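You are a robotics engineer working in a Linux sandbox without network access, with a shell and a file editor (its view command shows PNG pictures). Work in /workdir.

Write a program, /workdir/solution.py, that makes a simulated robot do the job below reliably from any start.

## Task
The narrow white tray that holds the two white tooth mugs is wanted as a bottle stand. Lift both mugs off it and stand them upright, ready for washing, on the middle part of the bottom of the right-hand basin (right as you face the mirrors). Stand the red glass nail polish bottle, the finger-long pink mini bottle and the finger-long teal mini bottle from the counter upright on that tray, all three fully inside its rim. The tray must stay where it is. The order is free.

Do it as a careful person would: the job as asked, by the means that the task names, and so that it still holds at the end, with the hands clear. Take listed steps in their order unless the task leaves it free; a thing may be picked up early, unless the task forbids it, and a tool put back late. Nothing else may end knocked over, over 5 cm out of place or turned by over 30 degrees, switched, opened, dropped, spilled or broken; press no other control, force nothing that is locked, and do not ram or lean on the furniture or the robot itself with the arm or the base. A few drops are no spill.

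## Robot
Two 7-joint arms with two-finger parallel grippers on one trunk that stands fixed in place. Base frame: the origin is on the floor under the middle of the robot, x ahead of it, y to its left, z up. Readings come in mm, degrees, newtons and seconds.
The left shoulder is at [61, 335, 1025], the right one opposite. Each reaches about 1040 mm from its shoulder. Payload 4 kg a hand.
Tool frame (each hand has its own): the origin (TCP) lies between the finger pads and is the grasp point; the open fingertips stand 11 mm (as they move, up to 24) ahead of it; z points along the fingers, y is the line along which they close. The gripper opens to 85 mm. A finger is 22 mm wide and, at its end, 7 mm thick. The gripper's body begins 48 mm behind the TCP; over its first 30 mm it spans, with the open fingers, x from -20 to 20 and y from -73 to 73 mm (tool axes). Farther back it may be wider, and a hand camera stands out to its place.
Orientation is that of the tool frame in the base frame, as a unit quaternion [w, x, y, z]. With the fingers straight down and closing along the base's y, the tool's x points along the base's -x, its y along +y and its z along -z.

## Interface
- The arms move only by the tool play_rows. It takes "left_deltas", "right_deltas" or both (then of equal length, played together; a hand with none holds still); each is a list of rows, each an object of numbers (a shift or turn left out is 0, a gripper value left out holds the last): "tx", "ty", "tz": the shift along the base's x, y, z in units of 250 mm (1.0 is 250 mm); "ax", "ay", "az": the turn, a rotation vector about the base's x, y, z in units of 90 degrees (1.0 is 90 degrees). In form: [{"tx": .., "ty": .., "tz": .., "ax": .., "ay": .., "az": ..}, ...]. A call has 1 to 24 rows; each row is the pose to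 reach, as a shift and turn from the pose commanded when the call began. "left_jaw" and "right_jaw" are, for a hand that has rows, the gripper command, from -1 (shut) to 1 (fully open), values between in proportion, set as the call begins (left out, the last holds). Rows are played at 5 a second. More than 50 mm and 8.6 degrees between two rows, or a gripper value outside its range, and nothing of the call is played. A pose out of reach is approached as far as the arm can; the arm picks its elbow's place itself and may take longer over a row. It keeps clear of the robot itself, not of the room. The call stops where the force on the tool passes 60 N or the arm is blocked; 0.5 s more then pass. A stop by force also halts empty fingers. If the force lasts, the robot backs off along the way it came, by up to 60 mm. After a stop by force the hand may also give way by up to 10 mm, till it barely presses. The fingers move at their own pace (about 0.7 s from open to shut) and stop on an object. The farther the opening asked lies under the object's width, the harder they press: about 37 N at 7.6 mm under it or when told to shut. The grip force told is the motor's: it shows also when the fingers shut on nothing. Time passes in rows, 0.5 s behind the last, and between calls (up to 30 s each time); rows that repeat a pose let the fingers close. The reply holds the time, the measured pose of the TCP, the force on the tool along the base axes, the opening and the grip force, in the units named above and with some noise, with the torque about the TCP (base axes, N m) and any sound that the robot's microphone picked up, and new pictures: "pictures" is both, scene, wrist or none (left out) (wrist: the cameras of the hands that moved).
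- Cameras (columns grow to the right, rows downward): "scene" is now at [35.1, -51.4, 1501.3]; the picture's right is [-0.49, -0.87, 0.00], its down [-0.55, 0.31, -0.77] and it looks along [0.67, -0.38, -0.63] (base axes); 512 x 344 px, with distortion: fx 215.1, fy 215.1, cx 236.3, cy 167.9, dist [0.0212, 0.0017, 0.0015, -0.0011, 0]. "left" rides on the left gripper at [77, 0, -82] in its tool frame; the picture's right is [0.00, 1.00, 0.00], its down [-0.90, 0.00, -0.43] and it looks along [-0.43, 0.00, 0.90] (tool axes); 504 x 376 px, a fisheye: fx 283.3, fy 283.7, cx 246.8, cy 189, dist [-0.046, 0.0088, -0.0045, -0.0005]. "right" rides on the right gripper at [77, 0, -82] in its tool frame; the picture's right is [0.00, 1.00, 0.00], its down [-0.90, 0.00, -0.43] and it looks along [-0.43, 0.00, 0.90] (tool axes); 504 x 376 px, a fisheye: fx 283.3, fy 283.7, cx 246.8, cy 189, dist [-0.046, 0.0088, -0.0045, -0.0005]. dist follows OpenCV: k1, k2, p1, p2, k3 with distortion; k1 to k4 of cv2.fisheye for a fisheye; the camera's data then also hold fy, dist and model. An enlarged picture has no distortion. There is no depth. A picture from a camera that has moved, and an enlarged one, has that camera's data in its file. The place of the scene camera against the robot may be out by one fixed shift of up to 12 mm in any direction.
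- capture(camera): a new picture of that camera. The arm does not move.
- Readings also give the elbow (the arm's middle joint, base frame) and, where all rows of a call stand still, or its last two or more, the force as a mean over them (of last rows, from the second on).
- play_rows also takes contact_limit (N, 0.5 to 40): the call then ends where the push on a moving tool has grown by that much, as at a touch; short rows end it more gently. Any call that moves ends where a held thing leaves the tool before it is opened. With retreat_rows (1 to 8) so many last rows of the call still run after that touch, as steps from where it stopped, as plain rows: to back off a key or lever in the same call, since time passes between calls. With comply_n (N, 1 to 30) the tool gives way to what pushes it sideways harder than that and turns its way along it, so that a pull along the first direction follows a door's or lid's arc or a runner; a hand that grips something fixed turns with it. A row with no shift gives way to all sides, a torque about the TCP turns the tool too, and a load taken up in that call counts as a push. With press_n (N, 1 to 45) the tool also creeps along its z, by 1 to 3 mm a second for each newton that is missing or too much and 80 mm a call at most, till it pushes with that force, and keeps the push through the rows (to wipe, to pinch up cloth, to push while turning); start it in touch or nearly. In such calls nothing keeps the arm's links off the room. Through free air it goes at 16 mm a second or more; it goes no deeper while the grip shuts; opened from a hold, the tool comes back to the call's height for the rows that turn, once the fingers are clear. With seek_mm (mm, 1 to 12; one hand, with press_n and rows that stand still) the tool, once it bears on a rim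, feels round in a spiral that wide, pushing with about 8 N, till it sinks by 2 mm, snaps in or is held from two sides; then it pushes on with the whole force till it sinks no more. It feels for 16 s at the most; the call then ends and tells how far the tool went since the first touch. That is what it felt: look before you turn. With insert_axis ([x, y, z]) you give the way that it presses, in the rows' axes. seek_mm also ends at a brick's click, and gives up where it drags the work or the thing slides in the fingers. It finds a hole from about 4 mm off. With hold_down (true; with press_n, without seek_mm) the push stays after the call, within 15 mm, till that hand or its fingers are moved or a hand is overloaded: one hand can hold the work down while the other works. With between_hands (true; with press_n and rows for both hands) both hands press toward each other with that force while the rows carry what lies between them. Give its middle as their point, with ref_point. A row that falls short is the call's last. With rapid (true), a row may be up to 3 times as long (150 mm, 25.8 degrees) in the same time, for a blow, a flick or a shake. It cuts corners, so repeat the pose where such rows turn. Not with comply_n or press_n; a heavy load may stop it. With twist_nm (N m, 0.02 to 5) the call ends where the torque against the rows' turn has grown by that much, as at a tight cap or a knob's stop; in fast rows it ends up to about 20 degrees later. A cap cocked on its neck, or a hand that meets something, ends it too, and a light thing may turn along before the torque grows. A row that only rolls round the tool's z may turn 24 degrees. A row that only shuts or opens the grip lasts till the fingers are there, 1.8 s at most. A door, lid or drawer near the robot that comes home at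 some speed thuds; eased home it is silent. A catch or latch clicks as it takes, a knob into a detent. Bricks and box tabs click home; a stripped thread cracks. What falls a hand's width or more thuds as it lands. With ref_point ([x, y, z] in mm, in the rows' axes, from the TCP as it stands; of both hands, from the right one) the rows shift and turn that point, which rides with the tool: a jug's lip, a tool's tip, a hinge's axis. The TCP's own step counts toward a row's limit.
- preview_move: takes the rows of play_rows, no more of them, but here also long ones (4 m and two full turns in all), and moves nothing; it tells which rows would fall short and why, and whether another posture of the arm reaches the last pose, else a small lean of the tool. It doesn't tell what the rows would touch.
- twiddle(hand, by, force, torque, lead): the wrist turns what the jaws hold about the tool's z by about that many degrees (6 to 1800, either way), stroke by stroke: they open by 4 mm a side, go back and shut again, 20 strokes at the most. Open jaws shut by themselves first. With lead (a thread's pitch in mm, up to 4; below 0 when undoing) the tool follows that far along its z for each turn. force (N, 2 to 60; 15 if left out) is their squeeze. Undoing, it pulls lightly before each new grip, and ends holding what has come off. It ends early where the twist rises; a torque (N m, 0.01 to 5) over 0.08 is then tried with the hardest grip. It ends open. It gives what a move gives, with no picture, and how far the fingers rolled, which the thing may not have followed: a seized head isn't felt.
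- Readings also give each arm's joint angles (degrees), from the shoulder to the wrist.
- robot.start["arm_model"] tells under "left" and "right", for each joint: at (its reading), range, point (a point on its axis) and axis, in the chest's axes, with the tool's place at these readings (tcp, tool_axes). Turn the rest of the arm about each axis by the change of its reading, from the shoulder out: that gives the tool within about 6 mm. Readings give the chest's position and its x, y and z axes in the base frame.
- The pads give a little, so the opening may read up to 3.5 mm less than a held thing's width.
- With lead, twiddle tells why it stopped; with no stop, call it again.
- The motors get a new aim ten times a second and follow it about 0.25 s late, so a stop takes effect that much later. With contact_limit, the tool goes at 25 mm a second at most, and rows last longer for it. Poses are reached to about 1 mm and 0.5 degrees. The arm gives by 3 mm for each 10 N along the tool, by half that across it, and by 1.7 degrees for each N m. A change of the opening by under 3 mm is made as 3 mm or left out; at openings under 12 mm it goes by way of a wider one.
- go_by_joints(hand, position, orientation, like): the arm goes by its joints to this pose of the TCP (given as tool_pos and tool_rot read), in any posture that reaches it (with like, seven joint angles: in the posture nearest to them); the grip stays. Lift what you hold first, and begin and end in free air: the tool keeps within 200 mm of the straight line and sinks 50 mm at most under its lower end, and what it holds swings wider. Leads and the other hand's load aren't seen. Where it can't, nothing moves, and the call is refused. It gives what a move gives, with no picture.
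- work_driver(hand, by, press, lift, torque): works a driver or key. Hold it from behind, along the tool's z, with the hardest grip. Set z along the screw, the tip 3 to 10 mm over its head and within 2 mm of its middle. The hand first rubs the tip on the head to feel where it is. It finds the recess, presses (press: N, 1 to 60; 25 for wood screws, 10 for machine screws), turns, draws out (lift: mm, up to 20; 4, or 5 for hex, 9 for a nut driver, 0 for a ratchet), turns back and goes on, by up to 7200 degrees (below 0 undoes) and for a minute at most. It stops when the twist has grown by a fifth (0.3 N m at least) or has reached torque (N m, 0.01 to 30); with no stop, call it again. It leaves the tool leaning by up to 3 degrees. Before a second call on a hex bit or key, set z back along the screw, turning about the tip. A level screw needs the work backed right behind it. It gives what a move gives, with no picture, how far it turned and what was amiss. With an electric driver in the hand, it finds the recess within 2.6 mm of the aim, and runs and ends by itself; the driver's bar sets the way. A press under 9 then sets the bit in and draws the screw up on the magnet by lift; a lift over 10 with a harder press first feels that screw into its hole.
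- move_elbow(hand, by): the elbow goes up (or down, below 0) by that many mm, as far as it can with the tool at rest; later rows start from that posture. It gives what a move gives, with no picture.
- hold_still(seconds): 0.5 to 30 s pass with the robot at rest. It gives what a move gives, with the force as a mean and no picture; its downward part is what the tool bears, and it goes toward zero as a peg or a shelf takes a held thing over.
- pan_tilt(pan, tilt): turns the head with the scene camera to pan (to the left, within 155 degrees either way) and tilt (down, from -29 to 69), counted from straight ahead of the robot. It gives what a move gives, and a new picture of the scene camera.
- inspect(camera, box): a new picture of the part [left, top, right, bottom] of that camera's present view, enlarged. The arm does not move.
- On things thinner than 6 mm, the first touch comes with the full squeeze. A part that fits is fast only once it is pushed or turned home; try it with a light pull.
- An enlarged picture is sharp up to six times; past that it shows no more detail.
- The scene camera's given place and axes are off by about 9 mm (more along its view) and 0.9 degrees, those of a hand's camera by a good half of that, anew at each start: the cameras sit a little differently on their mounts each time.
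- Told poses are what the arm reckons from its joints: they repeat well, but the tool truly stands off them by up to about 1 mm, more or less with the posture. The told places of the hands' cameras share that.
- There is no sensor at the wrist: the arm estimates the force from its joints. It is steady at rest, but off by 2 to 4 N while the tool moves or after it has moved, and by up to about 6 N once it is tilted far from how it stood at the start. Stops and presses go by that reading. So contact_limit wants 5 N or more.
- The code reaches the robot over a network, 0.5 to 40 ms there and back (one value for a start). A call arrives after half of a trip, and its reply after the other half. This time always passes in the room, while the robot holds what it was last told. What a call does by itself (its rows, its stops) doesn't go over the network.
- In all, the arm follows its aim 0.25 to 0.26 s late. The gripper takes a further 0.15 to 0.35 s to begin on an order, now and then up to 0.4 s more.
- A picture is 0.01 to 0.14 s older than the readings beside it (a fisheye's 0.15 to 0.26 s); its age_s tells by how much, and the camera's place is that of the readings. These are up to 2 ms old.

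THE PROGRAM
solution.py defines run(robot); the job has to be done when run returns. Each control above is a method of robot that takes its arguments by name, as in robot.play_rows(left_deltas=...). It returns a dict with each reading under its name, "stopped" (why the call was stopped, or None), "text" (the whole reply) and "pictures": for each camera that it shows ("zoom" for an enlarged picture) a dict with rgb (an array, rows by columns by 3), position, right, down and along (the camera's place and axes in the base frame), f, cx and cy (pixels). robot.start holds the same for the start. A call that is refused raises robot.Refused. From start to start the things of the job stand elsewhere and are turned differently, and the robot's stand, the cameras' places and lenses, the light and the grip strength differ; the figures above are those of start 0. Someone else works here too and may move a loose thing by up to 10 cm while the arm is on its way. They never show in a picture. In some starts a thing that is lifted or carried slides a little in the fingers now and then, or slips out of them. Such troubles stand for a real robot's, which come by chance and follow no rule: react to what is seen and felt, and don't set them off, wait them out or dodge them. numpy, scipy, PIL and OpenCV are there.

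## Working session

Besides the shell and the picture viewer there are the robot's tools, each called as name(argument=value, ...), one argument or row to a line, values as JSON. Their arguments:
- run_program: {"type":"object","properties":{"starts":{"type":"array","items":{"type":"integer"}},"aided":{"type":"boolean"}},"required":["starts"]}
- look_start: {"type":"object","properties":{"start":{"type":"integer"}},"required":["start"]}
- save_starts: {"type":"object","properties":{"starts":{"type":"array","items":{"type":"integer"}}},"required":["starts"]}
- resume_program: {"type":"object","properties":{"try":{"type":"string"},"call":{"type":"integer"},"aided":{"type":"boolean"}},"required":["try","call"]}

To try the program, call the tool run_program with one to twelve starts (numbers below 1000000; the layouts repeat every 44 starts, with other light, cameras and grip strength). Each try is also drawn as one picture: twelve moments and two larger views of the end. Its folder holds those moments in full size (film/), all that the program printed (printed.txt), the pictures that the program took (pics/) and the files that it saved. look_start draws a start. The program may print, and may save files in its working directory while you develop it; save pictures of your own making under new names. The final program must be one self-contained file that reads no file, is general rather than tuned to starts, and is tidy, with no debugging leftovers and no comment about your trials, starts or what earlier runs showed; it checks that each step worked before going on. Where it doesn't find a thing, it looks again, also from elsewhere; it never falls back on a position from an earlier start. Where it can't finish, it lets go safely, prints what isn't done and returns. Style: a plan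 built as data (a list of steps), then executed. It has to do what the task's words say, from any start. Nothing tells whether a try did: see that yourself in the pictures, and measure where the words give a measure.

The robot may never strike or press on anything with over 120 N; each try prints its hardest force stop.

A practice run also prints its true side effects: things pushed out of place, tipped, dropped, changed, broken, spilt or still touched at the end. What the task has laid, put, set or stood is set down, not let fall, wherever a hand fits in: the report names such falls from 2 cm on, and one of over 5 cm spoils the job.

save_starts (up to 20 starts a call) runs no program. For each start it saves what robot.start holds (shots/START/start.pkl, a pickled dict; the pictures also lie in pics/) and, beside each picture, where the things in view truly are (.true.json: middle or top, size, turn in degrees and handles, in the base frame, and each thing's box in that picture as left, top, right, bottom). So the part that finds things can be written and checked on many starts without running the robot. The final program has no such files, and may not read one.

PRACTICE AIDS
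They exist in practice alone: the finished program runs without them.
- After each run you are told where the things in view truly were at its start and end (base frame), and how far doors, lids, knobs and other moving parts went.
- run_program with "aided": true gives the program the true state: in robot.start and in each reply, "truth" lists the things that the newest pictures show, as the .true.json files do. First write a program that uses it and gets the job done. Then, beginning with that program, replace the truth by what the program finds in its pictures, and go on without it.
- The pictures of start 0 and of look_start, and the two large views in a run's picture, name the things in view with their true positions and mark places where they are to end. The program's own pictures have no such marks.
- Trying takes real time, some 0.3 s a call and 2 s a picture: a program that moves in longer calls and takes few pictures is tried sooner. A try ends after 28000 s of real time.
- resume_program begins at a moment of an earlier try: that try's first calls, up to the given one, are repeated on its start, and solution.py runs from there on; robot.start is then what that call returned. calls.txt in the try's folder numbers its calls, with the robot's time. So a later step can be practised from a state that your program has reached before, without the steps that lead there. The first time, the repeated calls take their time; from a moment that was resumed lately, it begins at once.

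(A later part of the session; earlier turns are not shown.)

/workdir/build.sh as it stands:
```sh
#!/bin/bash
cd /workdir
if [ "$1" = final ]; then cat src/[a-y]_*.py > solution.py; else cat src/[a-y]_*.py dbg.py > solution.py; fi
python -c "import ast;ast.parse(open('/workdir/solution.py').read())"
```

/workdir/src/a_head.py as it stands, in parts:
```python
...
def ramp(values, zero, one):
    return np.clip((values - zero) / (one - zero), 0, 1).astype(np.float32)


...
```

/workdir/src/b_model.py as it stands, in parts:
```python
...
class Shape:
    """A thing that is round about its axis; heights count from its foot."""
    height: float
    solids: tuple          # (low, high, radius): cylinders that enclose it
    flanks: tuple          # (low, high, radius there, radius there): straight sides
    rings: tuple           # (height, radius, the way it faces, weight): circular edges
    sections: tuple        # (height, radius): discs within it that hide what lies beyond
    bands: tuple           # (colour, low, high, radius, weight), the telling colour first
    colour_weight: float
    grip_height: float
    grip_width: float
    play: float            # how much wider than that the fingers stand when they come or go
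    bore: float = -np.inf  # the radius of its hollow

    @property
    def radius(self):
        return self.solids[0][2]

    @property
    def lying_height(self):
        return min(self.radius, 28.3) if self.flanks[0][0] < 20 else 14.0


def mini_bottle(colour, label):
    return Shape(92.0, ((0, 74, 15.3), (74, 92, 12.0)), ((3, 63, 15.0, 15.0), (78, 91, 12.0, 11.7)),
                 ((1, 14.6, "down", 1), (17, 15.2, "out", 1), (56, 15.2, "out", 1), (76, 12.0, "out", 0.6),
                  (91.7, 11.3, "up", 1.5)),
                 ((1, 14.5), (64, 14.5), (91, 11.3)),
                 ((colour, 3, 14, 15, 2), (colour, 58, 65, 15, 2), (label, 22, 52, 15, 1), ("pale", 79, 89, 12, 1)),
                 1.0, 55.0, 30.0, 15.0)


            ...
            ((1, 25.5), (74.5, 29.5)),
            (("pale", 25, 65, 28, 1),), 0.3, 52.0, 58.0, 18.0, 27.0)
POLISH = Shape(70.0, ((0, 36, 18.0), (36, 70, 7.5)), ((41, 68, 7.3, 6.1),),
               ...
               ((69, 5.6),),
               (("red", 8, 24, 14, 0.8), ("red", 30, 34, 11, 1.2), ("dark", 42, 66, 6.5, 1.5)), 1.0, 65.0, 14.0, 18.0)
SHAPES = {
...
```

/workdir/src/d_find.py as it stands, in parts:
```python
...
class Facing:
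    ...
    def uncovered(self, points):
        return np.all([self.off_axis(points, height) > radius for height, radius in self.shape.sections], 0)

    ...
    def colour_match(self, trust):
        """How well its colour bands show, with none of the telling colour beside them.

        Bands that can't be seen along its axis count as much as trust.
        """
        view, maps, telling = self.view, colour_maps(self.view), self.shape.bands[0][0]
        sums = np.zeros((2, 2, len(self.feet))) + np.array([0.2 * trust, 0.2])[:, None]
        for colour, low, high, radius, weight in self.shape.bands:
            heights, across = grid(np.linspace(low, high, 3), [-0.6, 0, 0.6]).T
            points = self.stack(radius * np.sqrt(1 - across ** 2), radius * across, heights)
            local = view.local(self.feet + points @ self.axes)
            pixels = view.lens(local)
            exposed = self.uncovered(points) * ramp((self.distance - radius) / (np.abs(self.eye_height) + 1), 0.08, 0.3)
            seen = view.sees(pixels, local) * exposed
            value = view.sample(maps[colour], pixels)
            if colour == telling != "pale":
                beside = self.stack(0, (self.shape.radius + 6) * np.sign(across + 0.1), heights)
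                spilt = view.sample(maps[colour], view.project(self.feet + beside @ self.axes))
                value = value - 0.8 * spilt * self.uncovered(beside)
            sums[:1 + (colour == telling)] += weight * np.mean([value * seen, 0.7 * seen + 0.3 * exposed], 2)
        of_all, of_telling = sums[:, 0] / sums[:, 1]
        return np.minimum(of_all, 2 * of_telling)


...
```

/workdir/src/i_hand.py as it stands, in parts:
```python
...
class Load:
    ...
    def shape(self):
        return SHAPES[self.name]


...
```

View /workdir/v/a.png

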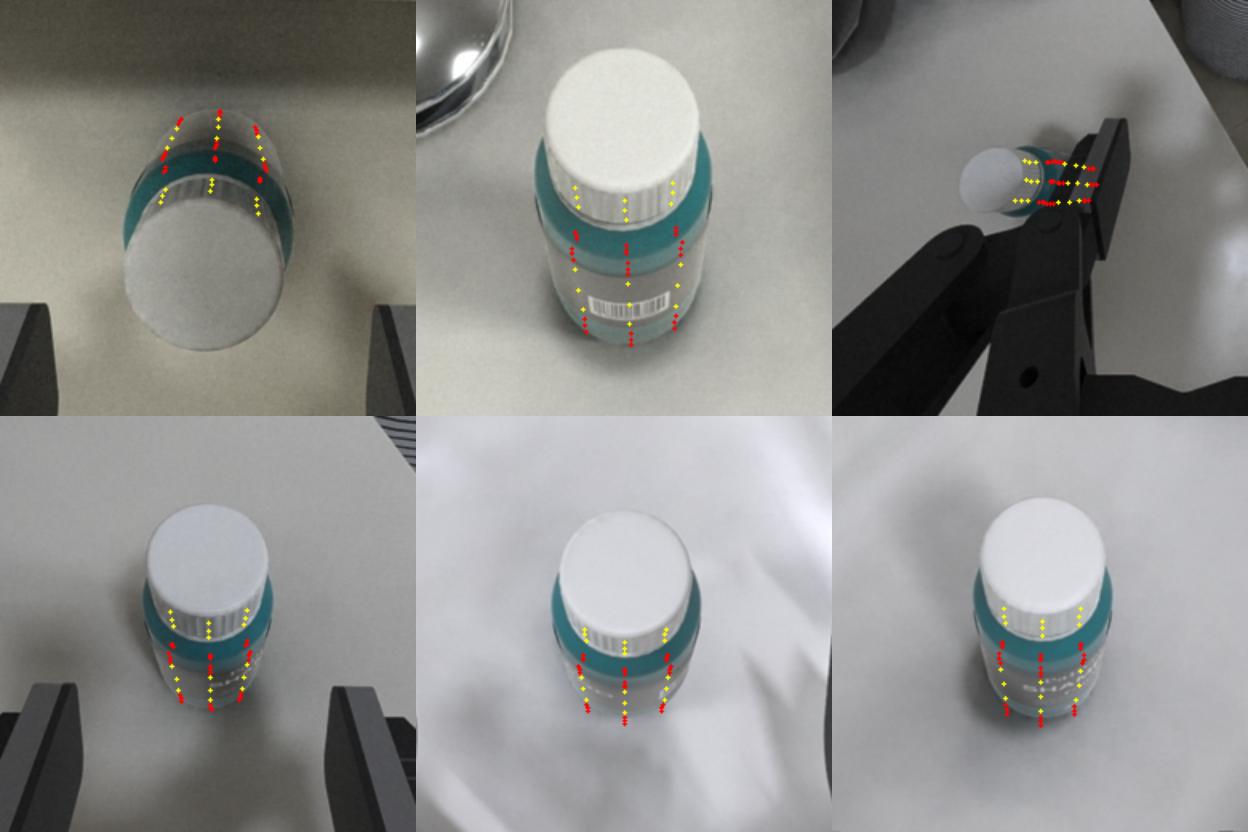

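```bash
cd /workdir && export OMP_NUM_THREADS=1 OPENBLAS_NUM_THREADS=1; cat far.py; cat far2.py; python - <<'E'
s=open('src/b_model.py').read()
s=s.replace('''    bands: tuple           # (colour, low, high, radius, weight), the telling colour first''','''    bands: tuple           # (colour, low, high, radius, upward slope, weight), the telling colour first''')
s=s.replace('''                 ((colour, 3, 14, 15, 2), (colour, 58, 65, 15, 2), (label, 22, 52, 15, 1), ("pale", 79, 89, 12, 1)),''','''                 ((colour, 3, 14, 15, 0, 2), (colour, 58, 64, 15, 0, 1), (colour, 66, 69, 13.5, 1, 1),
                  (label, 22, 52, 15, 0, 1), ("pale", 79, 89, 12, 0, 1)),''')
s=s.replace('''(("pale", 25, 65, 28, 1),)''','''(("pale", 25, 65, 28, 0, 1),)''')
s=s.replace('''               (("red", 8, 24, 14, 0.8), ("red", 30, 34, 11, 1.2), ("dark", 42, 66, 6.5, 1.5)), 1.0, 65.0, 14.0, 18.0)''','''               (("red", 8, 24, 14, 0, 0.8), ("red", 30, 34, 11, 1, 1.2), ("dark", 42, 66, 6.5, 0, 1.5)),
               1.0, 65.0, 14.0, 18.0)''')
open('src/b_model.py','w').write(s)
s=open('src/d_find.py').read()
s=s.replace("for colour, low, high, radius, weight in self.shape.bands:","for colour, low, high, radius, slope, weight in self.shape.bands:")
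s=s.replace('''            exposed = self.uncovered(points) * ramp((self.distance - radius) / (np.abs(self.eye_height) + 1), 0.08, 0.3)
''','''            facing = (self.distance - radius + slope * self.eye_height) / (np.abs(self.eye_height) + 1)
            exposed = self.uncovered(points) * ramp(facing, 0.12, 0.36)
''')
open('src/d_find.py','w').write(s)
E
./build.sh; (python regress2.py runs/016_start{1,2,3,4,5,6} runs/018_start13 > /tmp/r1.txt &  python regress2.py runs/017_start{7,8,9,10,11,12,13,14} runs/018_start10 > /tmp/r2.txt; wait); cat /tmp/r1.txt /tmp/r2.txt | grep -v "^017_start8\|^017_start12"
```

```text
"""python far.py RUN...: true and false scores of the wide searches"""
from dev import *
TN={"first mug":"tooth mug","nail polish":"nail polish","pink mini bottle":"mini body lotion bottle","teal mini bottle":"mini shampoo bottle"}
CAM=Pose(np.array([77.,0,-82]),np.array([[0,1,0],[-.903,0,-.43],[-.43,0,.903]]).T)
TILES=[t for a in (LEDGE,BOTTOM,COUNTER) for t in a.tiles()]
def far_views(run):
    seen=set()
    for d in pickle.load(open(run+'/finds.pkl','rb')):
        if d['tag'] not in('stand','lie') or id(d['pic']) in seen: continue
        seen.add(id(d['pic']));v=View(d['pic'],Pose(*d['pose']))
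        if np.linalg.norm(v.pose.place-d['fit'][0])<335: continue
        room=Pose(*d['room']).inverse();tool=v.pose@CAM.inverse()
        for b in finger_blocks(85): v.hide(tool.apply(b))
        tile=min(TILES,key=lambda t:np.abs(v.project(t.corners(Scene())).mean(0)-v.size/2).max()+abs(np.ptp(v.project(t.corners(Scene())),axis=0).max()-504)/2)
        sc=Scene();lying=[]
        for n,tn in TN.items():
            for k,t in enumerate(t for t in d['truth'] if t['name']==tn and 'centre' in t):
                nm=n if k==0 else 'second mug';c=room.apply(t['centre'])
                if t['tilt']<10: sc.things[nm]=flat_pose(c[0],c[1],z=c[2]-SHAPES[nm].height/2)
                else: lying.append(nm)
        yield d,v,tile,sc,lying
if __name__=='__main__':
  for run in sys.argv[1:]:
    out=[]
    for d,v,tile,sc,lying in far_views(run):
        for n in TN:
            if n in lying: continue
            sh=SHAPES[n]
            for nm,p in sc.things.items():
                if SHAPES[nm] is sh and (np.array(tile.low)<p.place[:2]).all() and (p.place[:2]<tile.high).all():
                    f=next(find_in(v,sc.moved(nm),sh,tile,False));out.append(('true',run[5:],d['i'],n[:4],np.linalg.norm(f.pose.place[:2]-p.place[:2]),f.edges,f.colours,f.score,p.place))
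            for f in find_in(v,sc,sh,tile,True): out.append(('false' if upright(f.pose) else 'flie',run[5:],d['i'],n[:4],0,f.edges,f.colours,f.score,f.middle))
    pickle.dump(out,open(run+'/far.pkl','wb'))
import glob,pickle,numpy as np
R=sum((pickle.load(open(f,'rb')) for f in sorted(glob.glob('runs/*/far.pkl'))),[])
for n in ('firs','nail','pink','teal'):
    for k in ('true','false','flie'):
        s=np.array([r[7] for r in R if r[0]==k and r[3]==n]);print(n,k,len(s),np.percentile(s,[0,5,25,50,75,95,100]).round(2))
for r in R:
    if (r[0]=='true' and (r[4]>9 or r[7]<1.05)) or (r[0]!='true' and r[7]>1.0): print(*r[:4],f'err{r[4]:.0f} e{r[5]:.2f} c{r[6]:.2f} s{r[7]:.2f}',r[8].round())
016_start3 166 teal m d211 err1.2 e0.51 c0.10 s0.33 sight1.00 (was e0.51 c0.60) [  92. -452.  813.]
018_start13 20 first  d247 err0.7 e0.31 c0.76 s0.87 sight0.24 (was e0.31 c0.76) [228. 269. 929.]
018_start13 25 first  d167 err13.9 e0.37 c0.60 s1.02 sight0.12 (was e0.33 c0.71) [220. 192. 929.]
018_start13 34 first  d248 err0.8 e0.29 c0.76 s0.81 sight0.17 (was e0.29 c0.76) [228. 269. 929.]
018_start13 39 first  d167 err18.0 e0.40 c0.60 s1.10 sight0.02 (was e0.36 c0.71) [216. 189. 929.]
138
017_start13 71 first  d230 err2.2 e0.33 c0.70 s0.91 sight0.16 (was e0.13 c0.79) [228. 269. 929.]
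017_start14 130 teal m d242 err0.8 e0.46 c0.43 s1.09 sight0.47 (was e0.46 c0.38) [   2. -479.  813.]
018_start10 80 first  d238 err0.9 e0.31 c0.60 s0.87 sight0.52 (was e0.28 c0.59) [217. 216. 929.]
018_start10 383 nail p d290 err4.2 e0.69 c0.87 s1.81 sight1.00 (was e0.69 c0.87) [209. 186. 929.]
195
```

```bash
cd /workdir && export OMP_NUM_THREADS=1 OPENBLAS_NUM_THREADS=1; sed -i "s/for run,ii in (.*/for run,ii in (('016_start3',(166,)),('017_start14',(130,))):/; s/for colour,low,high,radius,w in sh.bands+.*/for colour,low,high,radius,sl,w in sh.bands:/" tb.py; python tb.py
```

```text
016_start3 166 -0.06 [('teal', 3, 0.0, 0.0), ('teal', 58, 0.01, 0.67), ('teal', 66, 0.0, 1.0), ('dark', 22, 0.0, 0.0), ('pale', 79, 0.99, 0.67)]
017_start14 130 0.27 [('teal', 3, 0.0, 1.0), ('teal', 58, 0.41, 1.0), ('teal', 66, 1.0, 1.0), ('dark', 22, 0.78, 1.0), ('pale', 79, 1.0, 1.0)]
```

View /workdir/v/a.png

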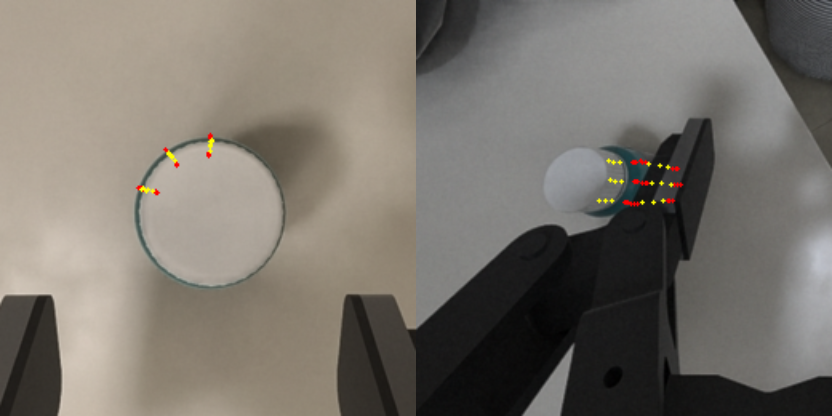

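```bash
cd /workdir && export OMP_NUM_THREADS=1 OPENBLAS_NUM_THREADS=1; sed -i 's/(colour, 66, 69, 13.5, 1, 1)/(colour, 66, 69, 13.5, 0.15, 1)/' src/b_model.py; ./build.sh; (python regress2.py runs/016_start{1,2,3,4,5,6} runs/018_start13 > /tmp/r1.txt &  python regress2.py runs/017_start{7,8,9,10,11,12,13,14} runs/018_start10 > /tmp/r2.txt; wait); cat /tmp/r1.txt /tmp/r2.txt | grep -v "^017_start8\|^017_start12"; python far2.py | head -12; rm runs/*/far.pkl; (timeout 450 python far.py runs/016_start{1,2,3,4,5,6} runs/018_start13 & timeout 450 python far.py runs/017_start{7,8,9,11,12,13,14}; wait); python far2.py
```

```text
018_start13 20 first  d247 err0.7 e0.31 c0.76 s0.87 sight0.24 (was e0.31 c0.76) [228. 269. 929.]
018_start13 25 first  d167 err13.9 e0.37 c0.60 s1.02 sight0.12 (was e0.33 c0.71) [220. 192. 929.]
018_start13 34 first  d248 err0.8 e0.29 c0.76 s0.81 sight0.17 (was e0.29 c0.76) [228. 269. 929.]
018_start13 39 first  d167 err18.0 e0.40 c0.60 s1.10 sight0.02 (was e0.36 c0.71) [216. 189. 929.]
138
017_start13 71 first  d230 err2.2 e0.33 c0.70 s0.91 sight0.16 (was e0.13 c0.79) [228. 269. 929.]
017_start14 130 teal m d242 err0.8 e0.46 c0.43 s1.09 sight0.47 (was e0.46 c0.38) [   2. -479.  813.]
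018_start10 80 first  d238 err0.9 e0.31 c0.60 s0.87 sight0.52 (was e0.28 c0.59) [217. 216. 929.]
018_start10 383 nail p d290 err4.2 e0.69 c0.87 s1.81 sight1.00 (was e0.69 c0.87) [209. 186. 929.]
195
firs true 71 [1.14 1.48 1.85 2.03 2.16 2.25 2.36]
firs false 158 [0.24 0.29 0.36 0.47 0.66 0.91 1.32]
firs flie 158 [0.7  0.76 0.96 1.1  1.33 1.64 1.77]
nail true 42 [0.   1.24 1.62 1.72 1.75 1.84 1.84]
nail false 170 [0.   0.   0.   0.   0.   0.   0.64]
nail flie 170 [0.   0.   0.   0.   0.   0.75 0.85]
pink true 44 [0.   0.53 1.45 1.6  1.73 1.91 1.94]
pink false 170 [0.   0.   0.   0.   0.   0.   0.44]
pink flie 170 [-0.02  0.    0.    0.    0.    0.05  0.61]
teal true 43 [0.72 1.25 1.51 1.64 1.81 1.88 1.94]
teal false 165 [0.   0.   0.   0.   0.   0.   0.75]
teal flie 165 [0.  0.  0.  0.  0.  0.  0.8]
firs true 71 [1.14 1.5  1.83 2.02 2.12 2.21 2.36]
firs false 157 [0.24 0.28 0.35 0.42 0.55 0.8  1.1 ]
firs flie 157 [0.6  0.64 0.77 0.92 1.01 1.34 1.52]
nail true 40 [0.   1.16 1.61 1.72 1.75 1.84 1.84]
nail false 157 [0.   0.   0.   0.   0.   0.   0.64]
nail flie 157 [0.   0.   0.   0.   0.   0.74 0.97]
pink true 42 [0.   0.48 1.41 1.6  1.72 1.85 1.91]
pink false 157 [0.   0.   0.   0.   0.   0.   0.44]
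pink flie 157 [0.   0.   0.   0.   0.   0.01 0.57]
teal true 41 [0.69 1.23 1.51 1.62 1.79 1.87 1.94]
teal false 152 [0.  0.  0.  0.  0.  0.  0.7]
teal flie 152 [0.   0.   0.   0.   0.   0.   0.79]
flie 016_start1 9 firs err0 e0.44 c0.74 s1.06 [148.  22. 957.]
flie 016_start1 9 firs err0 e0.58 c0.69 s1.37 [288. 202. 957.]
flie 016_start1 15 firs err0 e0.43 c0.83 s1.02 [ 165. -574.  841.]
flie 016_start1 15 firs err0 e0.43 c0.83 s1.02 [ -91. -470.  841.]
flie 016_start1 195 firs err0 e0.48 c0.74 s1.13 [148.  22. 957.]
flie 016_start1 195 firs err0 e0.46 c0.78 s1.10 [255. 192. 957.]
flie 016_start2 15 firs err0 e0.47 c0.74 s1.11 [ -84. -464.  841.]
flie 016_start2 195 firs err0 e0.42 c0.61 s1.01 [175. 128. 957.]
flie 016_start2 195 firs err0 e0.42 c0.79 s1.01 [151.  48. 957.]
flie 016_start3 9 firs err0 e0.44 c0.83 s1.04 [183. 201. 957.]
flie 016_start3 15 firs err0 e0.46 c0.79 s1.10 [ -88. -456.  841.]
true 016_start3 196 nail err5 e0.57 c0.00 s0.00 [253. 128. 929.]
flie 016_start3 196 firs err0 e0.61 c0.83 s1.44 [181.  46. 957.]
true 016_start3 203 nail err5 e0.58 c0.00 s0.00 [253. 128. 929.]
flie 016_start3 216 firs err0 e0.64 c0.74 s1.52 [343. 256. 957.]
true 016_start3 216 pink err15 e0.07 c0.42 s0.46 [197. 136. 929.]
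flie 016_start4 37 firs err0 e0.45 c0.55 s1.06 [208. 285. 957.]
flie 016_start5 103 firs err0 e0.42 c0.83 s1.00 [ -88. -464.  841.]
flie 016_start6 9 firs err0 e0.47 c0.83 s1.11 [155. 159. 957.]
flie 016_start6 137 firs err0 e0.49 c0.56 s1.17 [ 156. -602.  841.]
true 016_start6 264 pink err1 e0.55 c0.00 s0.00 [246.  99. 929.]
true 016_start6 264 teal err115 e0.29 c0.28 s0.70 [198.  91. 929.]
flie 016_start6 264 firs err0 e0.59 c0.83 s1.41 [133. 153. 957.]
true 016_start6 271 pink err1 e0.51 c0.00 s0.00 [246.  99. 929.]
true 016_start6 271 teal err102 e0.27 c0.32 s0.69 [198.  91. 929.]
flie 016_start6 271 firs err0 e0.56 c0.83 s1.34 [134. 153. 957.]
flie 016_start6 284 firs err0 e0.46 c0.79 s1.09 [148. -88. 957.]
flie 017_start11 9 firs err0 e0.43 c0.83 s1.02 [152.  41. 957.]
flie 017_start11 16 firs err0 e0.43 c0.83 s1.02 [ -92. -474.  841.]
flie 017_start11 199 firs err0 e0.42 c0.79 s1.01 [153. -63. 957.]
flie 017_start11 199 firs err0 e0.45 c0.79 s1.07 [170. 119. 957.]
flie 017_start11 288 firs err0 e0.63 c0.55 s1.50 [296. 202. 957.]
flie 017_start12 9 firs err0 e0.56 c0.63 s1.34 [330. 210. 957.]
flie 017_start12 15 firs err0 e0.57 c0.46 s1.37 [ 180. -606.  841.]
true 017_start12 196 nail err14 e0.63 c0.83 s1.69 [251.  67. 929.]
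true 017_start12 196 pink err13 e0.62 c0.82 s1.66 [208.  97. 929.]
true 017_start12 196 teal err13 e0.72 c0.96 s1.94 [173. 125. 929.]
flie 017_start13 16 firs err0 e0.50 c0.77 s1.19 [ -92. -355.  841.]
flie 017_start13 16 firs err0 e0.43 c0.83 s1.03 [ -77. -601.  841.]
false 017_start13 60 firs err0 e0.39 c0.79 s1.10 [ -1.   5. 864.]
flie 017_start13 66 firs err0 e0.49 c0.76 s1.16 [ -92. -355.  841.]
false 017_start13 79 firs err0 e0.37 c0.80 s1.02 [ -2.   5. 864.]
flie 017_start13 85 firs err0 e0.50 c0.76 s1.20 [ -92. -356.  841.]
flie 017_start13 105 firs err0 e0.52 c0.72 s1.24 [ -92. -326.  841.]
true 017_start13 260 pink err5 e0.33 c0.39 s0.84 [236. 285. 929.]
true 017_start13 267 pink err5 e0.33 c0.40 s0.85 [236. 285. 929.]
true 017_start13 280 pink err2 e0.35 c0.44 s0.91 [236. 285. 929.]
true 017_start13 293 pink err4 e0.32 c0.44 s0.87 [236. 285. 929.]
flie 017_start14 15 firs err0 e0.44 c0.83 s1.06 [ -88. -457.  841.]
flie 017_start14 15 firs err0 e0.43 c0.83 s1.03 [ 153. -581.  841.]
flie 017_start14 195 firs err0 e0.43 c0.83 s1.02 [ -88. -465.  841.]
flie 017_start7 9 firs err0 e0.46 c0.69 s1.09 [150.  46. 957.]
flie 017_start7 9 firs err0 e0.44 c0.45 s1.04 [148. 143. 957.]
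flie 017_start7 15 firs err0 e0.42 c0.83 s1.00 [ -87. -470.  841.]
flie 017_start7 15 firs err0 e0.56 c0.57 s1.32 [ 165. -585.  841.]
true 017_start7 203 nail err10 e0.65 c0.84 s1.72 [209. 142. 929.]
flie 017_start7 205 firs err0 e0.42 c0.83 s1.01 [ -46. -115.  855.]
flie 017_start8 17 firs err0 e0.58 c0.70 s1.37 [ -89. -359.  841.]
flie 017_start9 171 firs err0 e0.44 c0.68 s1.05 [178. 126. 957.]
flie 018_start13 9 firs err0 e0.57 c0.83 s1.36 [278. 124. 957.]
flie 018_start13 16 firs err0 e0.48 c0.74 s1.14 [ -92. -329.  841.]Exception ignored on flushing sys.stdout:
BrokenPipeError: [Errno 32] Broken pipe
```

run_program(
  starts=[13,15,16,17,18,19,20,21],
  aided=true,
)

```text
start 13: the program ran to its end; ended at 60 s after 17 calls; force stops 0; side effects: none; picture: runs/019_start13/film.png
truly, at the start (base frame, mm): tooth mug middle [660.0, -537.0, 967.0], turned 135.0 degrees; far basin top [351.0, -514.0, 827.0], turned 135.0 degrees; tooth mug middle [707.0, -489.0, 967.0], turned 135.0 degrees; nail polish middle [185.0, -879.0, 848.0], turned 18.0 degrees; mug tray middle [684.0, -512.0, 931.0], turned 135.0 degrees; mini body lotion bottle middle [91.0, -835.0, 859.0], turned 16.0 degrees; mug tray top [684.0, -512.0, 929.0], turned 135.0 degrees; mini shampoo bottle middle [40.0, -865.0, 859.0], turned 20.0 degrees; far tap lever middle [482.0, -652.0, 1051.0], turned to -0.0 degrees (shut 0.0, open 25.0); far basin pop-up plug middle [378.0, -541.0, 843.0], slid to -9.0 (shut -9.0, open 3.0); hand towel middle [720.0, -496.0, 1220.0], its own corners [[770.0, -488.0, 982.0], [629.0, -553.0, 996.0], [807.0, -462.0, 1235.0], [674.0, -402.0, 1240.0]], 8% lying open; squeegee middle [376.0, -830.0, 1016.0], turned 143.0 degrees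; cleaning rag middle [588.0, -263.0, 825.0], its own corners [[666.0, -310.0, 816.0], [551.0, -201.0, 816.0], [517.0, -238.0, 816.0], [633.0, -334.0, 816.0]], 53% lying open; mirror door middle [428.0, -687.0, 1552.0], turned to 0.0 degrees (shut 0.0, open 100.0)
truly, at the end (base frame, mm): tooth mug middle [660.0, -537.0, 967.0], turned 135.0 degrees; far basin top [351.0, -514.0, 827.0], turned 135.0 degrees; tooth mug middle [707.0, -489.0, 967.0], turned 135.0 degrees; nail polish middle [185.0, -879.0, 848.0], turned 18.0 degrees; mug tray middle [684.0, -512.0, 931.0], turned 135.0 degrees; mini body lotion bottle middle [91.0, -835.0, 859.0], turned 16.0 degrees; mug tray top [684.0, -512.0, 929.0], turned 135.0 degrees; mini shampoo bottle middle [40.0, -865.0, 859.0], turned 20.0 degrees
truly, parts that move: far tap lever turns from 0 (shut) to 25 (open) degrees: -0 at the start, -0 to -0 on the way, -0 at the end; far basin pop-up plug slides from -9 (shut) to 3 (open) mm: -9 at the start, -9 to -9 on the way, -9 at the end; mirror door turns from 0 (shut) to 100 (open) degrees: 0 at the start, 0 to 0 on the way, 0 at the end; hair dryer button slides from 0 (shut) to 2 (open) mm: -0 at the start, -0 to -0 on the way, -0 at the end
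[17] Not in place: first mug, second mug, nail polish, pink mini bottle, teal mini bottle
calls 17 real 94s

start 15: the program ran to its end; ended at 355 s after 207 calls; force stops 0; side effects: none; picture: runs/019_start15/film.png
truly, at the start (base frame, mm): tooth mug middle [827.0, -26.0, 967.0], turned -28.0 degrees; far basin top [612.0, -165.0, 827.0], turned 180.0 degrees; tooth mug middle [796.0, -86.0, 967.0], turned -28.0 degrees; nail polish middle [624.0, -641.0, 848.0], turned -101.0 degrees; mug tray middle [811.0, -57.0, 931.0], turned -28.0 degrees; mini body lotion bottle middle [564.0, -565.0, 859.0], turned -35.0 degrees; mug tray top [811.0, -57.0, 929.0], turned -28.0 degrees; mini shampoo bottle middle [631.0, -581.0, 859.0], turned 3.0 degrees; near basin pop-up plug middle [650.0, 525.0, 843.0], slid to -9.0 (shut -9.0, open 3.0); near tap lever middle [801.0, 521.0, 1051.0], turned to -0.0 degrees (shut 0.0, open 25.0)
truly, at the end (base frame, mm): tooth mug middle [586.0, -209.0, 864.0], turned -118.0 degrees; far basin top [612.0, -165.0, 827.0], turned 180.0 degrees; tooth mug middle [643.0, -273.0, 864.0], turned -61.0 degrees; nail polish middle [814.0, -60.0, 964.0], turned -130.0 degrees; mug tray middle [811.0, -57.0, 931.0], turned -28.0 degrees; mini body lotion bottle middle [821.0, -14.0, 975.0], turned 17.0 degrees; mug tray top [811.0, -57.0, 929.0], turned -28.0 degrees; mini shampoo bottle middle [777.0, -94.0, 975.0], turned 125.0 degrees
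truly, parts that move: near basin pop-up plug slides from -9 (shut) to 3 (open) mm: -9 at the start, -9 to -9 on the way, -9 at the end; near tap lever turns from 0 (shut) to 25 (open) degrees: -0 at the start, -0 to -0 on the way, -0 at the end; far tap lever turns from 0 (shut) to 25 (open) degrees: -0 at the start, -0 to -0 on the way, -0 at the end; far basin pop-up plug slides from -9 (shut) to 3 (open) mm: -9 at the start, -9 to -9 on the way, -9 at the end; mirror door turns from 0 (shut) to 100 (open) degrees: 0 at the start, 0 to 0 on the way, 0 at the end; hair dryer button slides from 0 (shut) to 2 (open) mm: -0 at the start, -0 to -0 on the way, -0 at the end; hand soap pump slides from 0 (shut) to 13 (open) mm: -0 at the start, -0 to -0 on the way, -0 at the end
[207] Everything is in place.
calls 207 real 336s

start 16: the program ran to its end; ended at 482 s after 281 calls; force stops 0; side effects: none; picture: runs/019_start16/film.png
truly, at the start (base frame, mm): tooth mug middle [808.0, 190.0, 967.0], turned 163.0 degrees; far basin top [612.0, 35.0, 827.0], turned 180.0 degrees; tooth mug middle [828.0, 254.0, 967.0], turned 163.0 degrees; nail polish middle [657.0, -455.0, 848.0], turned -28.0 degrees; mug tray middle [818.0, 224.0, 931.0], turned 163.0 degrees; mini body lotion bottle middle [711.0, -309.0, 859.0], turned 8.0 degrees; mug tray top [818.0, 224.0, 929.0], turned 163.0 degrees; mini shampoo bottle middle [592.0, -277.0, 859.0], turned 17.0 degrees; far basin pop-up plug middle [650.0, 35.0, 843.0], slid to -9.0 (shut -9.0, open 3.0); far tap lever middle [801.0, 30.0, 1051.0], turned to -0.0 degrees (shut 0.0, open 25.0); cleaning rag middle [602.0, 380.0, 825.0], its own corners [[690.0, 401.0, 816.0], [532.0, 398.0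, 816.0], [534.0, 347.0, 816.0], [684.0, 361.0, 816.0]], 53% lying open
truly, at the end (base frame, mm): tooth mug middle [636.0, -76.0, 864.0], turned 152.0 degrees; far basin top [612.0, 35.0, 827.0], turned 180.0 degrees; tooth mug middle [584.0, -13.0, 864.0], turned 82.0 degrees; nail polish middle [811.0, 229.0, 964.0], turned -44.0 degrees; mug tray middle [818.0, 224.0, 931.0], turned 163.0 degrees; mini body lotion bottle middle [841.0, 265.0, 975.0], turned -28.0 degrees; mug tray top [818.0, 224.0, 929.0], turned 163.0 degrees; mini shampoo bottle middle [814.0, 179.0, 975.0], turned -29.0 degrees; hair dryer button middle [626.0, -634.0, 868.0], slid to -0.0 (shut 0.0, open 2.0)
truly, parts that move: far basin pop-up plug slides from -9 (shut) to 3 (open) mm: -9 at the start, -9 to -9 on the way, -9 at the end; far tap lever turns from 0 (shut) to 25 (open) degrees: -0 at the start, -0 to -0 on the way, -0 at the end; hair dryer button slides from 0 (shut) to 2 (open) mm: -0 at the start, -0 to -0 on the way, -0 at the end; mirror door turns from 0 (shut) to 100 (open) degrees: 0 at the start, 0 to 0 on the way, 0 at the end; near tap lever turns from 0 (shut) to 25 (open) degrees: -0 at the start, -0 to -0 on the way, -0 at the end; near basin pop-up plug slides from -9 (shut) to 3 (open) mm: -9 at the start, -9 to -9 on the way, -9 at the end
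[281] Everything is in place.
calls 281 real 484s

start 17: the program ran to its end; ended at 369 s after 207 calls; force stops 0; side effects: none; picture: runs/019_start17/film.png
truly, at the start (base frame, mm): tooth mug middle [759.0, -431.0, 967.0], turned -47.0 degrees; far basin top [457.0, -479.0, 827.0], turned 135.0 degrees; tooth mug middle [710.0, -477.0, 967.0], turned -47.0 degrees; nail polish middle [303.0, -767.0, 848.0], turned -99.0 degrees; mug tray middle [733.0, -455.0, 931.0], turned -47.0 degrees; mini body lotion bottle middle [149.0, -697.0, 859.0], turned 58.0 degrees; mug tray top [733.0, -455.0, 929.0], turned -47.0 degrees; mini shampoo bottle middle [154.0, -888.0, 859.0], turned -152.0 degrees; far tap lever middle [588.0, -616.0, 1051.0], turned to -0.0 degrees (shut 0.0, open 25.0); far basin pop-up plug middle [484.0, -506.0, 843.0], slid to -9.0 (shut -9.0, open 3.0); squeegee middle [482.0, -795.0, 1016.0], turned 143.0 degrees
truly, at the end (base frame, mm): tooth mug middle [410.0, -485.0, 864.0], turned -145.0 degrees; far basin top [457.0, -479.0, 827.0], turned 135.0 degrees; tooth mug middle [403.0, -571.0, 864.0], turned -131.0 degrees; nail polish middle [735.0, -459.0, 964.0], turned -140.0 degrees; mug tray middle [733.0, -455.0, 931.0], turned -47.0 degrees; mini body lotion bottle middle [758.0, -412.0, 975.0], turned -147.0 degrees; mug tray top [733.0, -455.0, 929.0], turned -47.0 degrees; mini shampoo bottle middle [693.0, -478.0, 975.0], turned -112.0 degrees; hair dryer button middle [-5.0, -961.0, 868.0], slid to -0.0 (shut 0.0, open 2.0); hair dryer middle [-46.0, -1003.0, 850.0], turned 125.0 degrees
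truly, parts that move: far tap lever turns from 0 (shut) to 25 (open) degrees: -0 at the start, -0 to -0 on the way, -0 at the end; far basin pop-up plug slides from -9 (shut) to 3 (open) mm: -9 at the start, -9 to -9 on the way, -9 at the end; hair dryer button slides from 0 (shut) to 2 (open) mm: -0 at the start, -0 to -0 on the way, -0 at the end; near tap lever turns from 0 (shut) to 25 (open) degrees: -0 at the start, -0 to -0 on the way, -0 at the end; mirror door turns from 0 (shut) to 100 (open) degrees: 0 at the start, 0 to 0 on the way, 0 at the end
[207] Everything is in place.
calls 207 real 351s

start 18: the program ran to its end; ended at 428 s after 240 calls; force stops 0; side effects: none; picture: runs/019_start18/film.png
truly, at the start (base frame, mm): tooth mug middle [469.0, 713.0, 967.0], turned 89.0 degrees; far basin top [479.0, 457.0, 827.0], turned -135.0 degrees; tooth mug middle [536.0, 712.0, 967.0], turned 89.0 degrees; nail polish middle [897.0, 197.0, 848.0], turned 134.0 degrees; mug tray middle [504.0, 712.0, 931.0], turned 89.0 degrees; mini body lotion bottle middle [824.0, 83.0, 859.0], turned -2.0 degrees; mug tray top [504.0, 712.0, 929.0], turned 89.0 degrees; mini shampoo bottle middle [774.0, 314.0, 859.0], turned 165.0 degrees; far tap lever middle [616.0, 588.0, 1051.0], turned to -0.0 degrees (shut 0.0, open 25.0); far basin pop-up plug middle [506.0, 484.0, 843.0], slid to -9.0 (shut -9.0, open 3.0); hand towel middle [460.0, 826.0, 1220.0], its own corners [[452.0, 876.0, 982.0], [515.0, 740.0, 996.0], [426.0, 913.0, 1235.0], [367.0, 780.0, 1239.0]], 8% lying open; cleaning rag middle [228.0, 694.0, 825.0], its own corners [[275.0, 772.0, 816.0], [165.0, 657.0, 816.0], [203.0, 623.0, 816.0], [299.0, 739.0, 816.0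]], 53% lying open; squeegee middle [795.0, 482.0, 1016.0], turned -127.0 degrees
truly, at the end (base frame, mm): tooth mug middle [576.0, 400.0, 864.0], turned 47.0 degrees; far basin top [479.0, 457.0, 827.0], turned -135.0 degrees; tooth mug middle [491.0, 400.0, 864.0], turned -14.0 degrees; nail polish middle [463.0, 704.0, 964.0], turned 114.0 degrees; mug tray middle [504.0, 712.0, 931.0], turned 89.0 degrees; mini body lotion bottle middle [549.0, 721.0, 975.0], turned 79.0 degrees; mug tray top [504.0, 712.0, 929.0], turned 89.0 degrees; mini shampoo bottle middle [504.0, 711.0, 975.0], turned 167.0 degrees; big flush button middle [212.0, -561.0, 1044.0], slid to -0.0 (shut 0.0, open 5.0); cleaning rag middle [228.0, 694.0, 825.0], its own corners [[275.0, 772.0, 816.0], [165.0, 657.0, 816.0], [203.0, 623.0, 816.0], [299.0, 739.0, 816.0]], 53% lying open; toilet roll middle [377.0, -504.0, 794.0], turned 0.0 degrees; near tap lever middle [127.0, 1076.0, 1051.0], turned to -0.0 degrees (shut 0.0, open 25.0); near basin pop-up plug middle [18.0, 972.0, 843.0], slid to -9.0 (shut -9.0, open 3.0); small flush button middle [99.0, -561.0, 1044.0], slid to -0.0 (shut 0.0, open 5.0)
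truly, parts that move: far tap lever turns from 0 (shut) to 25 (open) degrees: -0 at the start, -0 to -0 on the way, -0 at the end; far basin pop-up plug slides from -9 (shut) to 3 (open) mm: -9 at the start, -9 to -9 on the way, -9 at the end; hair dryer button slides from 0 (shut) to 2 (open) mm: -0 at the start, -0 to -0 on the way, -0 at the end; small flush button slides from 0 (shut) to 5 (open) mm: -0 at the start, -0 to -0 on the way, -0 at the end; mirror door turns from 0 (shut) to 100 (open) degrees: 0 at the start, 0 to 0 on the way, 0 at the end; near tap lever turns from 0 (shut) to 25 (open) degrees: -0 at the start, -0 to -0 on the way, -0 at the end; near basin pop-up plug slides from -9 (shut) to 3 (open) mm: -9 at the start, -9 to -9 on the way, -9 at the end; big flush button slides from 0 (shut) to 5 (open) mm: -0 at the start, -0 to -0 on the way, -0 at the end
[240] Everything is in place.
calls 240 real 459s

start 19: the program ran to its end; ended at 428 s after 243 calls; force stops 0; side effects: none; picture: runs/019_start19/film.png
truly, at the start (base frame, mm): tooth mug middle [803.0, 192.0, 967.0], turned 1.0 degrees; far basin top [612.0, 35.0, 827.0], turned 180.0 degrees; tooth mug middle [805.0, 125.0, 967.0], turned 1.0 degrees; nail polish middle [729.0, -457.0, 848.0], turned 82.0 degrees; mug tray middle [804.0, 157.0, 931.0], turned 1.0 degrees; mini body lotion bottle middle [610.0, -301.0, 859.0], turned -30.0 degrees; mug tray top [804.0, 157.0, 929.0], turned 1.0 degrees; mini shampoo bottle middle [668.0, -332.0, 859.0], turned 171.0 degrees; far basin pop-up plug middle [650.0, 35.0, 843.0], slid to -9.0 (shut -9.0, open 3.0); far tap lever middle [801.0, 30.0, 1051.0], turned to -0.0 degrees (shut 0.0, open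 25.0); squeegee middle [853.0, -172.0, 1016.0], turned -172.0 degrees
truly, at the end (base frame, mm): tooth mug middle [588.0, -10.0, 864.0], turned -101.0 degrees; far basin top [612.0, 35.0, 827.0], turned 180.0 degrees; tooth mug middle [644.0, -73.0, 864.0], turned -43.0 degrees; nail polish middle [807.0, 200.0, 964.0], turned -165.0 degrees; mug tray middle [804.0, 157.0, 931.0], turned 1.0 degrees; mini body lotion bottle middle [817.0, 112.0, 975.0], turned -76.0 degrees; mug tray top [804.0, 157.0, 929.0], turned 1.0 degrees; mini shampoo bottle middle [794.0, 157.0, 975.0], turned 35.0 degrees; hair dryer button middle [626.0, -634.0, 868.0], slid to -0.0 (shut 0.0, open 2.0)
truly, parts that move: far basin pop-up plug slides from -9 (shut) to 3 (open) mm: -9 at the start, -9 to -9 on the way, -9 at the end; far tap lever turns from 0 (shut) to 25 (open) degrees: -0 at the start, -0 to -0 on the way, -0 at the end; mirror door turns from 0 (shut) to 100 (open) degrees: 0 at the start, 0 to 0 on the way, 0 at the end; hair dryer button slides from 0 (shut) to 2 (open) mm: -0 at the start, -0 to -0 on the way, -0 at the end; near tap lever turns from 0 (shut) to 25 (open) degrees: -0 at the start, -0 to -0 on the way, -0 at the end; near basin pop-up plug slides from -9 (shut) to 3 (open) mm: -9 at the start, -9 to -9 on the way, -9 at the end
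[243] Everything is in place.
calls 243 real 409s

start 20: the program ran to its end; ended at 440 s after 243 calls; force stops 0; side effects: none; picture: runs/019_start20/film.png
truly, at the start (base frame, mm): tooth mug middle [848.0, 221.0, 967.0], turned -117.0 degrees; far basin top [612.0, 35.0, 827.0], turned -180.0 degrees; tooth mug middle [788.0, 251.0, 967.0], turned -117.0 degrees; nail polish middle [769.0, -393.0, 848.0], turned -151.0 degrees; mug tray middle [815.0, 237.0, 931.0], turned -117.0 degrees; mini body lotion bottle middle [682.0, -343.0, 859.0], turned -56.0 degrees; mug tray top [815.0, 237.0, 929.0], turned -117.0 degrees; mini shampoo bottle middle [549.0, -324.0, 859.0], turned -1.0 degrees
truly, at the end (base frame, mm): tooth mug middle [585.0, -9.0, 864.0], turned 122.0 degrees; far basin top [612.0, 35.0, 827.0], turned -180.0 degrees; tooth mug middle [640.0, -77.0, 864.0], turned -167.0 degrees; nail polish middle [813.0, 228.0, 964.0], turned -169.0 degrees; mug tray middle [815.0, 237.0, 931.0], turned -117.0 degrees; mini body lotion bottle middle [863.0, 223.0, 975.0], turned -134.0 degrees; mug tray top [815.0, 237.0, 929.0], turned -117.0 degrees; mini shampoo bottle middle [778.0, 262.0, 975.0], turned -7.0 degrees
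truly, parts that move: hair dryer button slides from 0 (shut) to 2 (open) mm: -0 at the start, -0 to -0 on the way, -0 at the end; far tap lever turns from 0 (shut) to 25 (open) degrees: -0 at the start, -0 to -0 on the way, -0 at the end; far basin pop-up plug slides from -9 (shut) to 3 (open) mm: -9 at the start, -9 to -9 on the way, -9 at the end; mirror door turns from 0 (shut) to 100 (open) degrees: 0 at the start, 0 to 0 on the way, 0 at the end
[243] Everything is in place.
calls 243 real 439s

start 21: the program ran to its end; ended at 437 s after 261 calls; force stops 0; side effects: none; picture: runs/019_start21/film.png
truly, at the start (base frame, mm): tooth mug middle [786.0, 59.0, 967.0], turned 49.0 degrees; far basin top [612.0, -65.0, 827.0], turned 180.0 degrees; tooth mug middle [837.0, 15.0, 967.0], turned 49.0 degrees; nail polish middle [656.0, -486.0, 848.0], turned -18.0 degrees; mug tray middle [813.0, 36.0, 931.0], turned 49.0 degrees; mini body lotion bottle middle [559.0, -499.0, 859.0], turned 76.0 degrees; mug tray top [813.0, 36.0, 929.0], turned 49.0 degrees; mini shampoo bottle middle [749.0, -378.0, 859.0], turned 102.0 degrees; near basin pop-up plug middle [650.0, 625.0, 843.0], slid to -9.0 (shut -9.0, open 3.0); near tap lever middle [801.0, 621.0, 1051.0], turned to -0.0 degrees (shut 0.0, open 25.0); hand soap pump middle [818.0, 789.0, 1081.0], slid to -0.0 (shut 0.0, open 13.0); cleaning rag middle [602.0, 280.0, 825.0], its own corners [[690.0, 301.0, 816.0], [532.0, 298.0, 816.0], [534.0, 247.0, 816.0], [684.0, 261.0, 816.0]], 53% lying open; hand soap dispenser middle [822.0, 797.0, 992.0], turned -30.0 degrees
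truly, at the end (base frame, mm): tooth mug middle [634.0, -177.0, 864.0], turned 19.0 degrees; far basin top [612.0, -65.0, 827.0], turned 180.0 degrees; tooth mug middle [580.0, -113.0, 864.0], turned -30.0 degrees; nail polish middle [778.0, 65.0, 964.0], turned 119.0 degrees; mug tray middle [813.0, 36.0, 931.0], turned 49.0 degrees; mini body lotion bottle middle [846.0, 7.0, 975.0], turned 104.0 degrees; mug tray top [813.0, 36.0, 929.0], turned 49.0 degrees; mini shampoo bottle middle [811.0, 36.0, 975.0], turned -148.0 degrees; hair dryer button middle [626.0, -734.0, 868.0], slid to -0.0 (shut 0.0, open 2.0)
truly, parts that move: near basin pop-up plug slides from -9 (shut) to 3 (open) mm: -9 at the start, -9 to -9 on the way, -9 at the end; near tap lever turns from 0 (shut) to 25 (open) degrees: -0 at the start, -0 to -0 on the way, -0 at the end; hand soap pump slides from 0 (shut) to 13 (open) mm: -0 at the start, -0 to -0 on the way, -0 at the end; far tap lever turns from 0 (shut) to 25 (open) degrees: -0 at the start, -0 to -0 on the way, -0 at the end; far basin pop-up plug slides from -9 (shut) to 3 (open) mm: -9 at the start, -9 to -9 on the way, -9 at the end; mirror door turns from 0 (shut) to 100 (open) degrees: 0 at the start, 0 to 0 on the way, 0 at the end; hair dryer button slides from 0 (shut) to 2 (open) mm: -0 at the start, -0 to -0 on the way, -0 at the end
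[261] Everything is in place.
calls 261 real 394s
```

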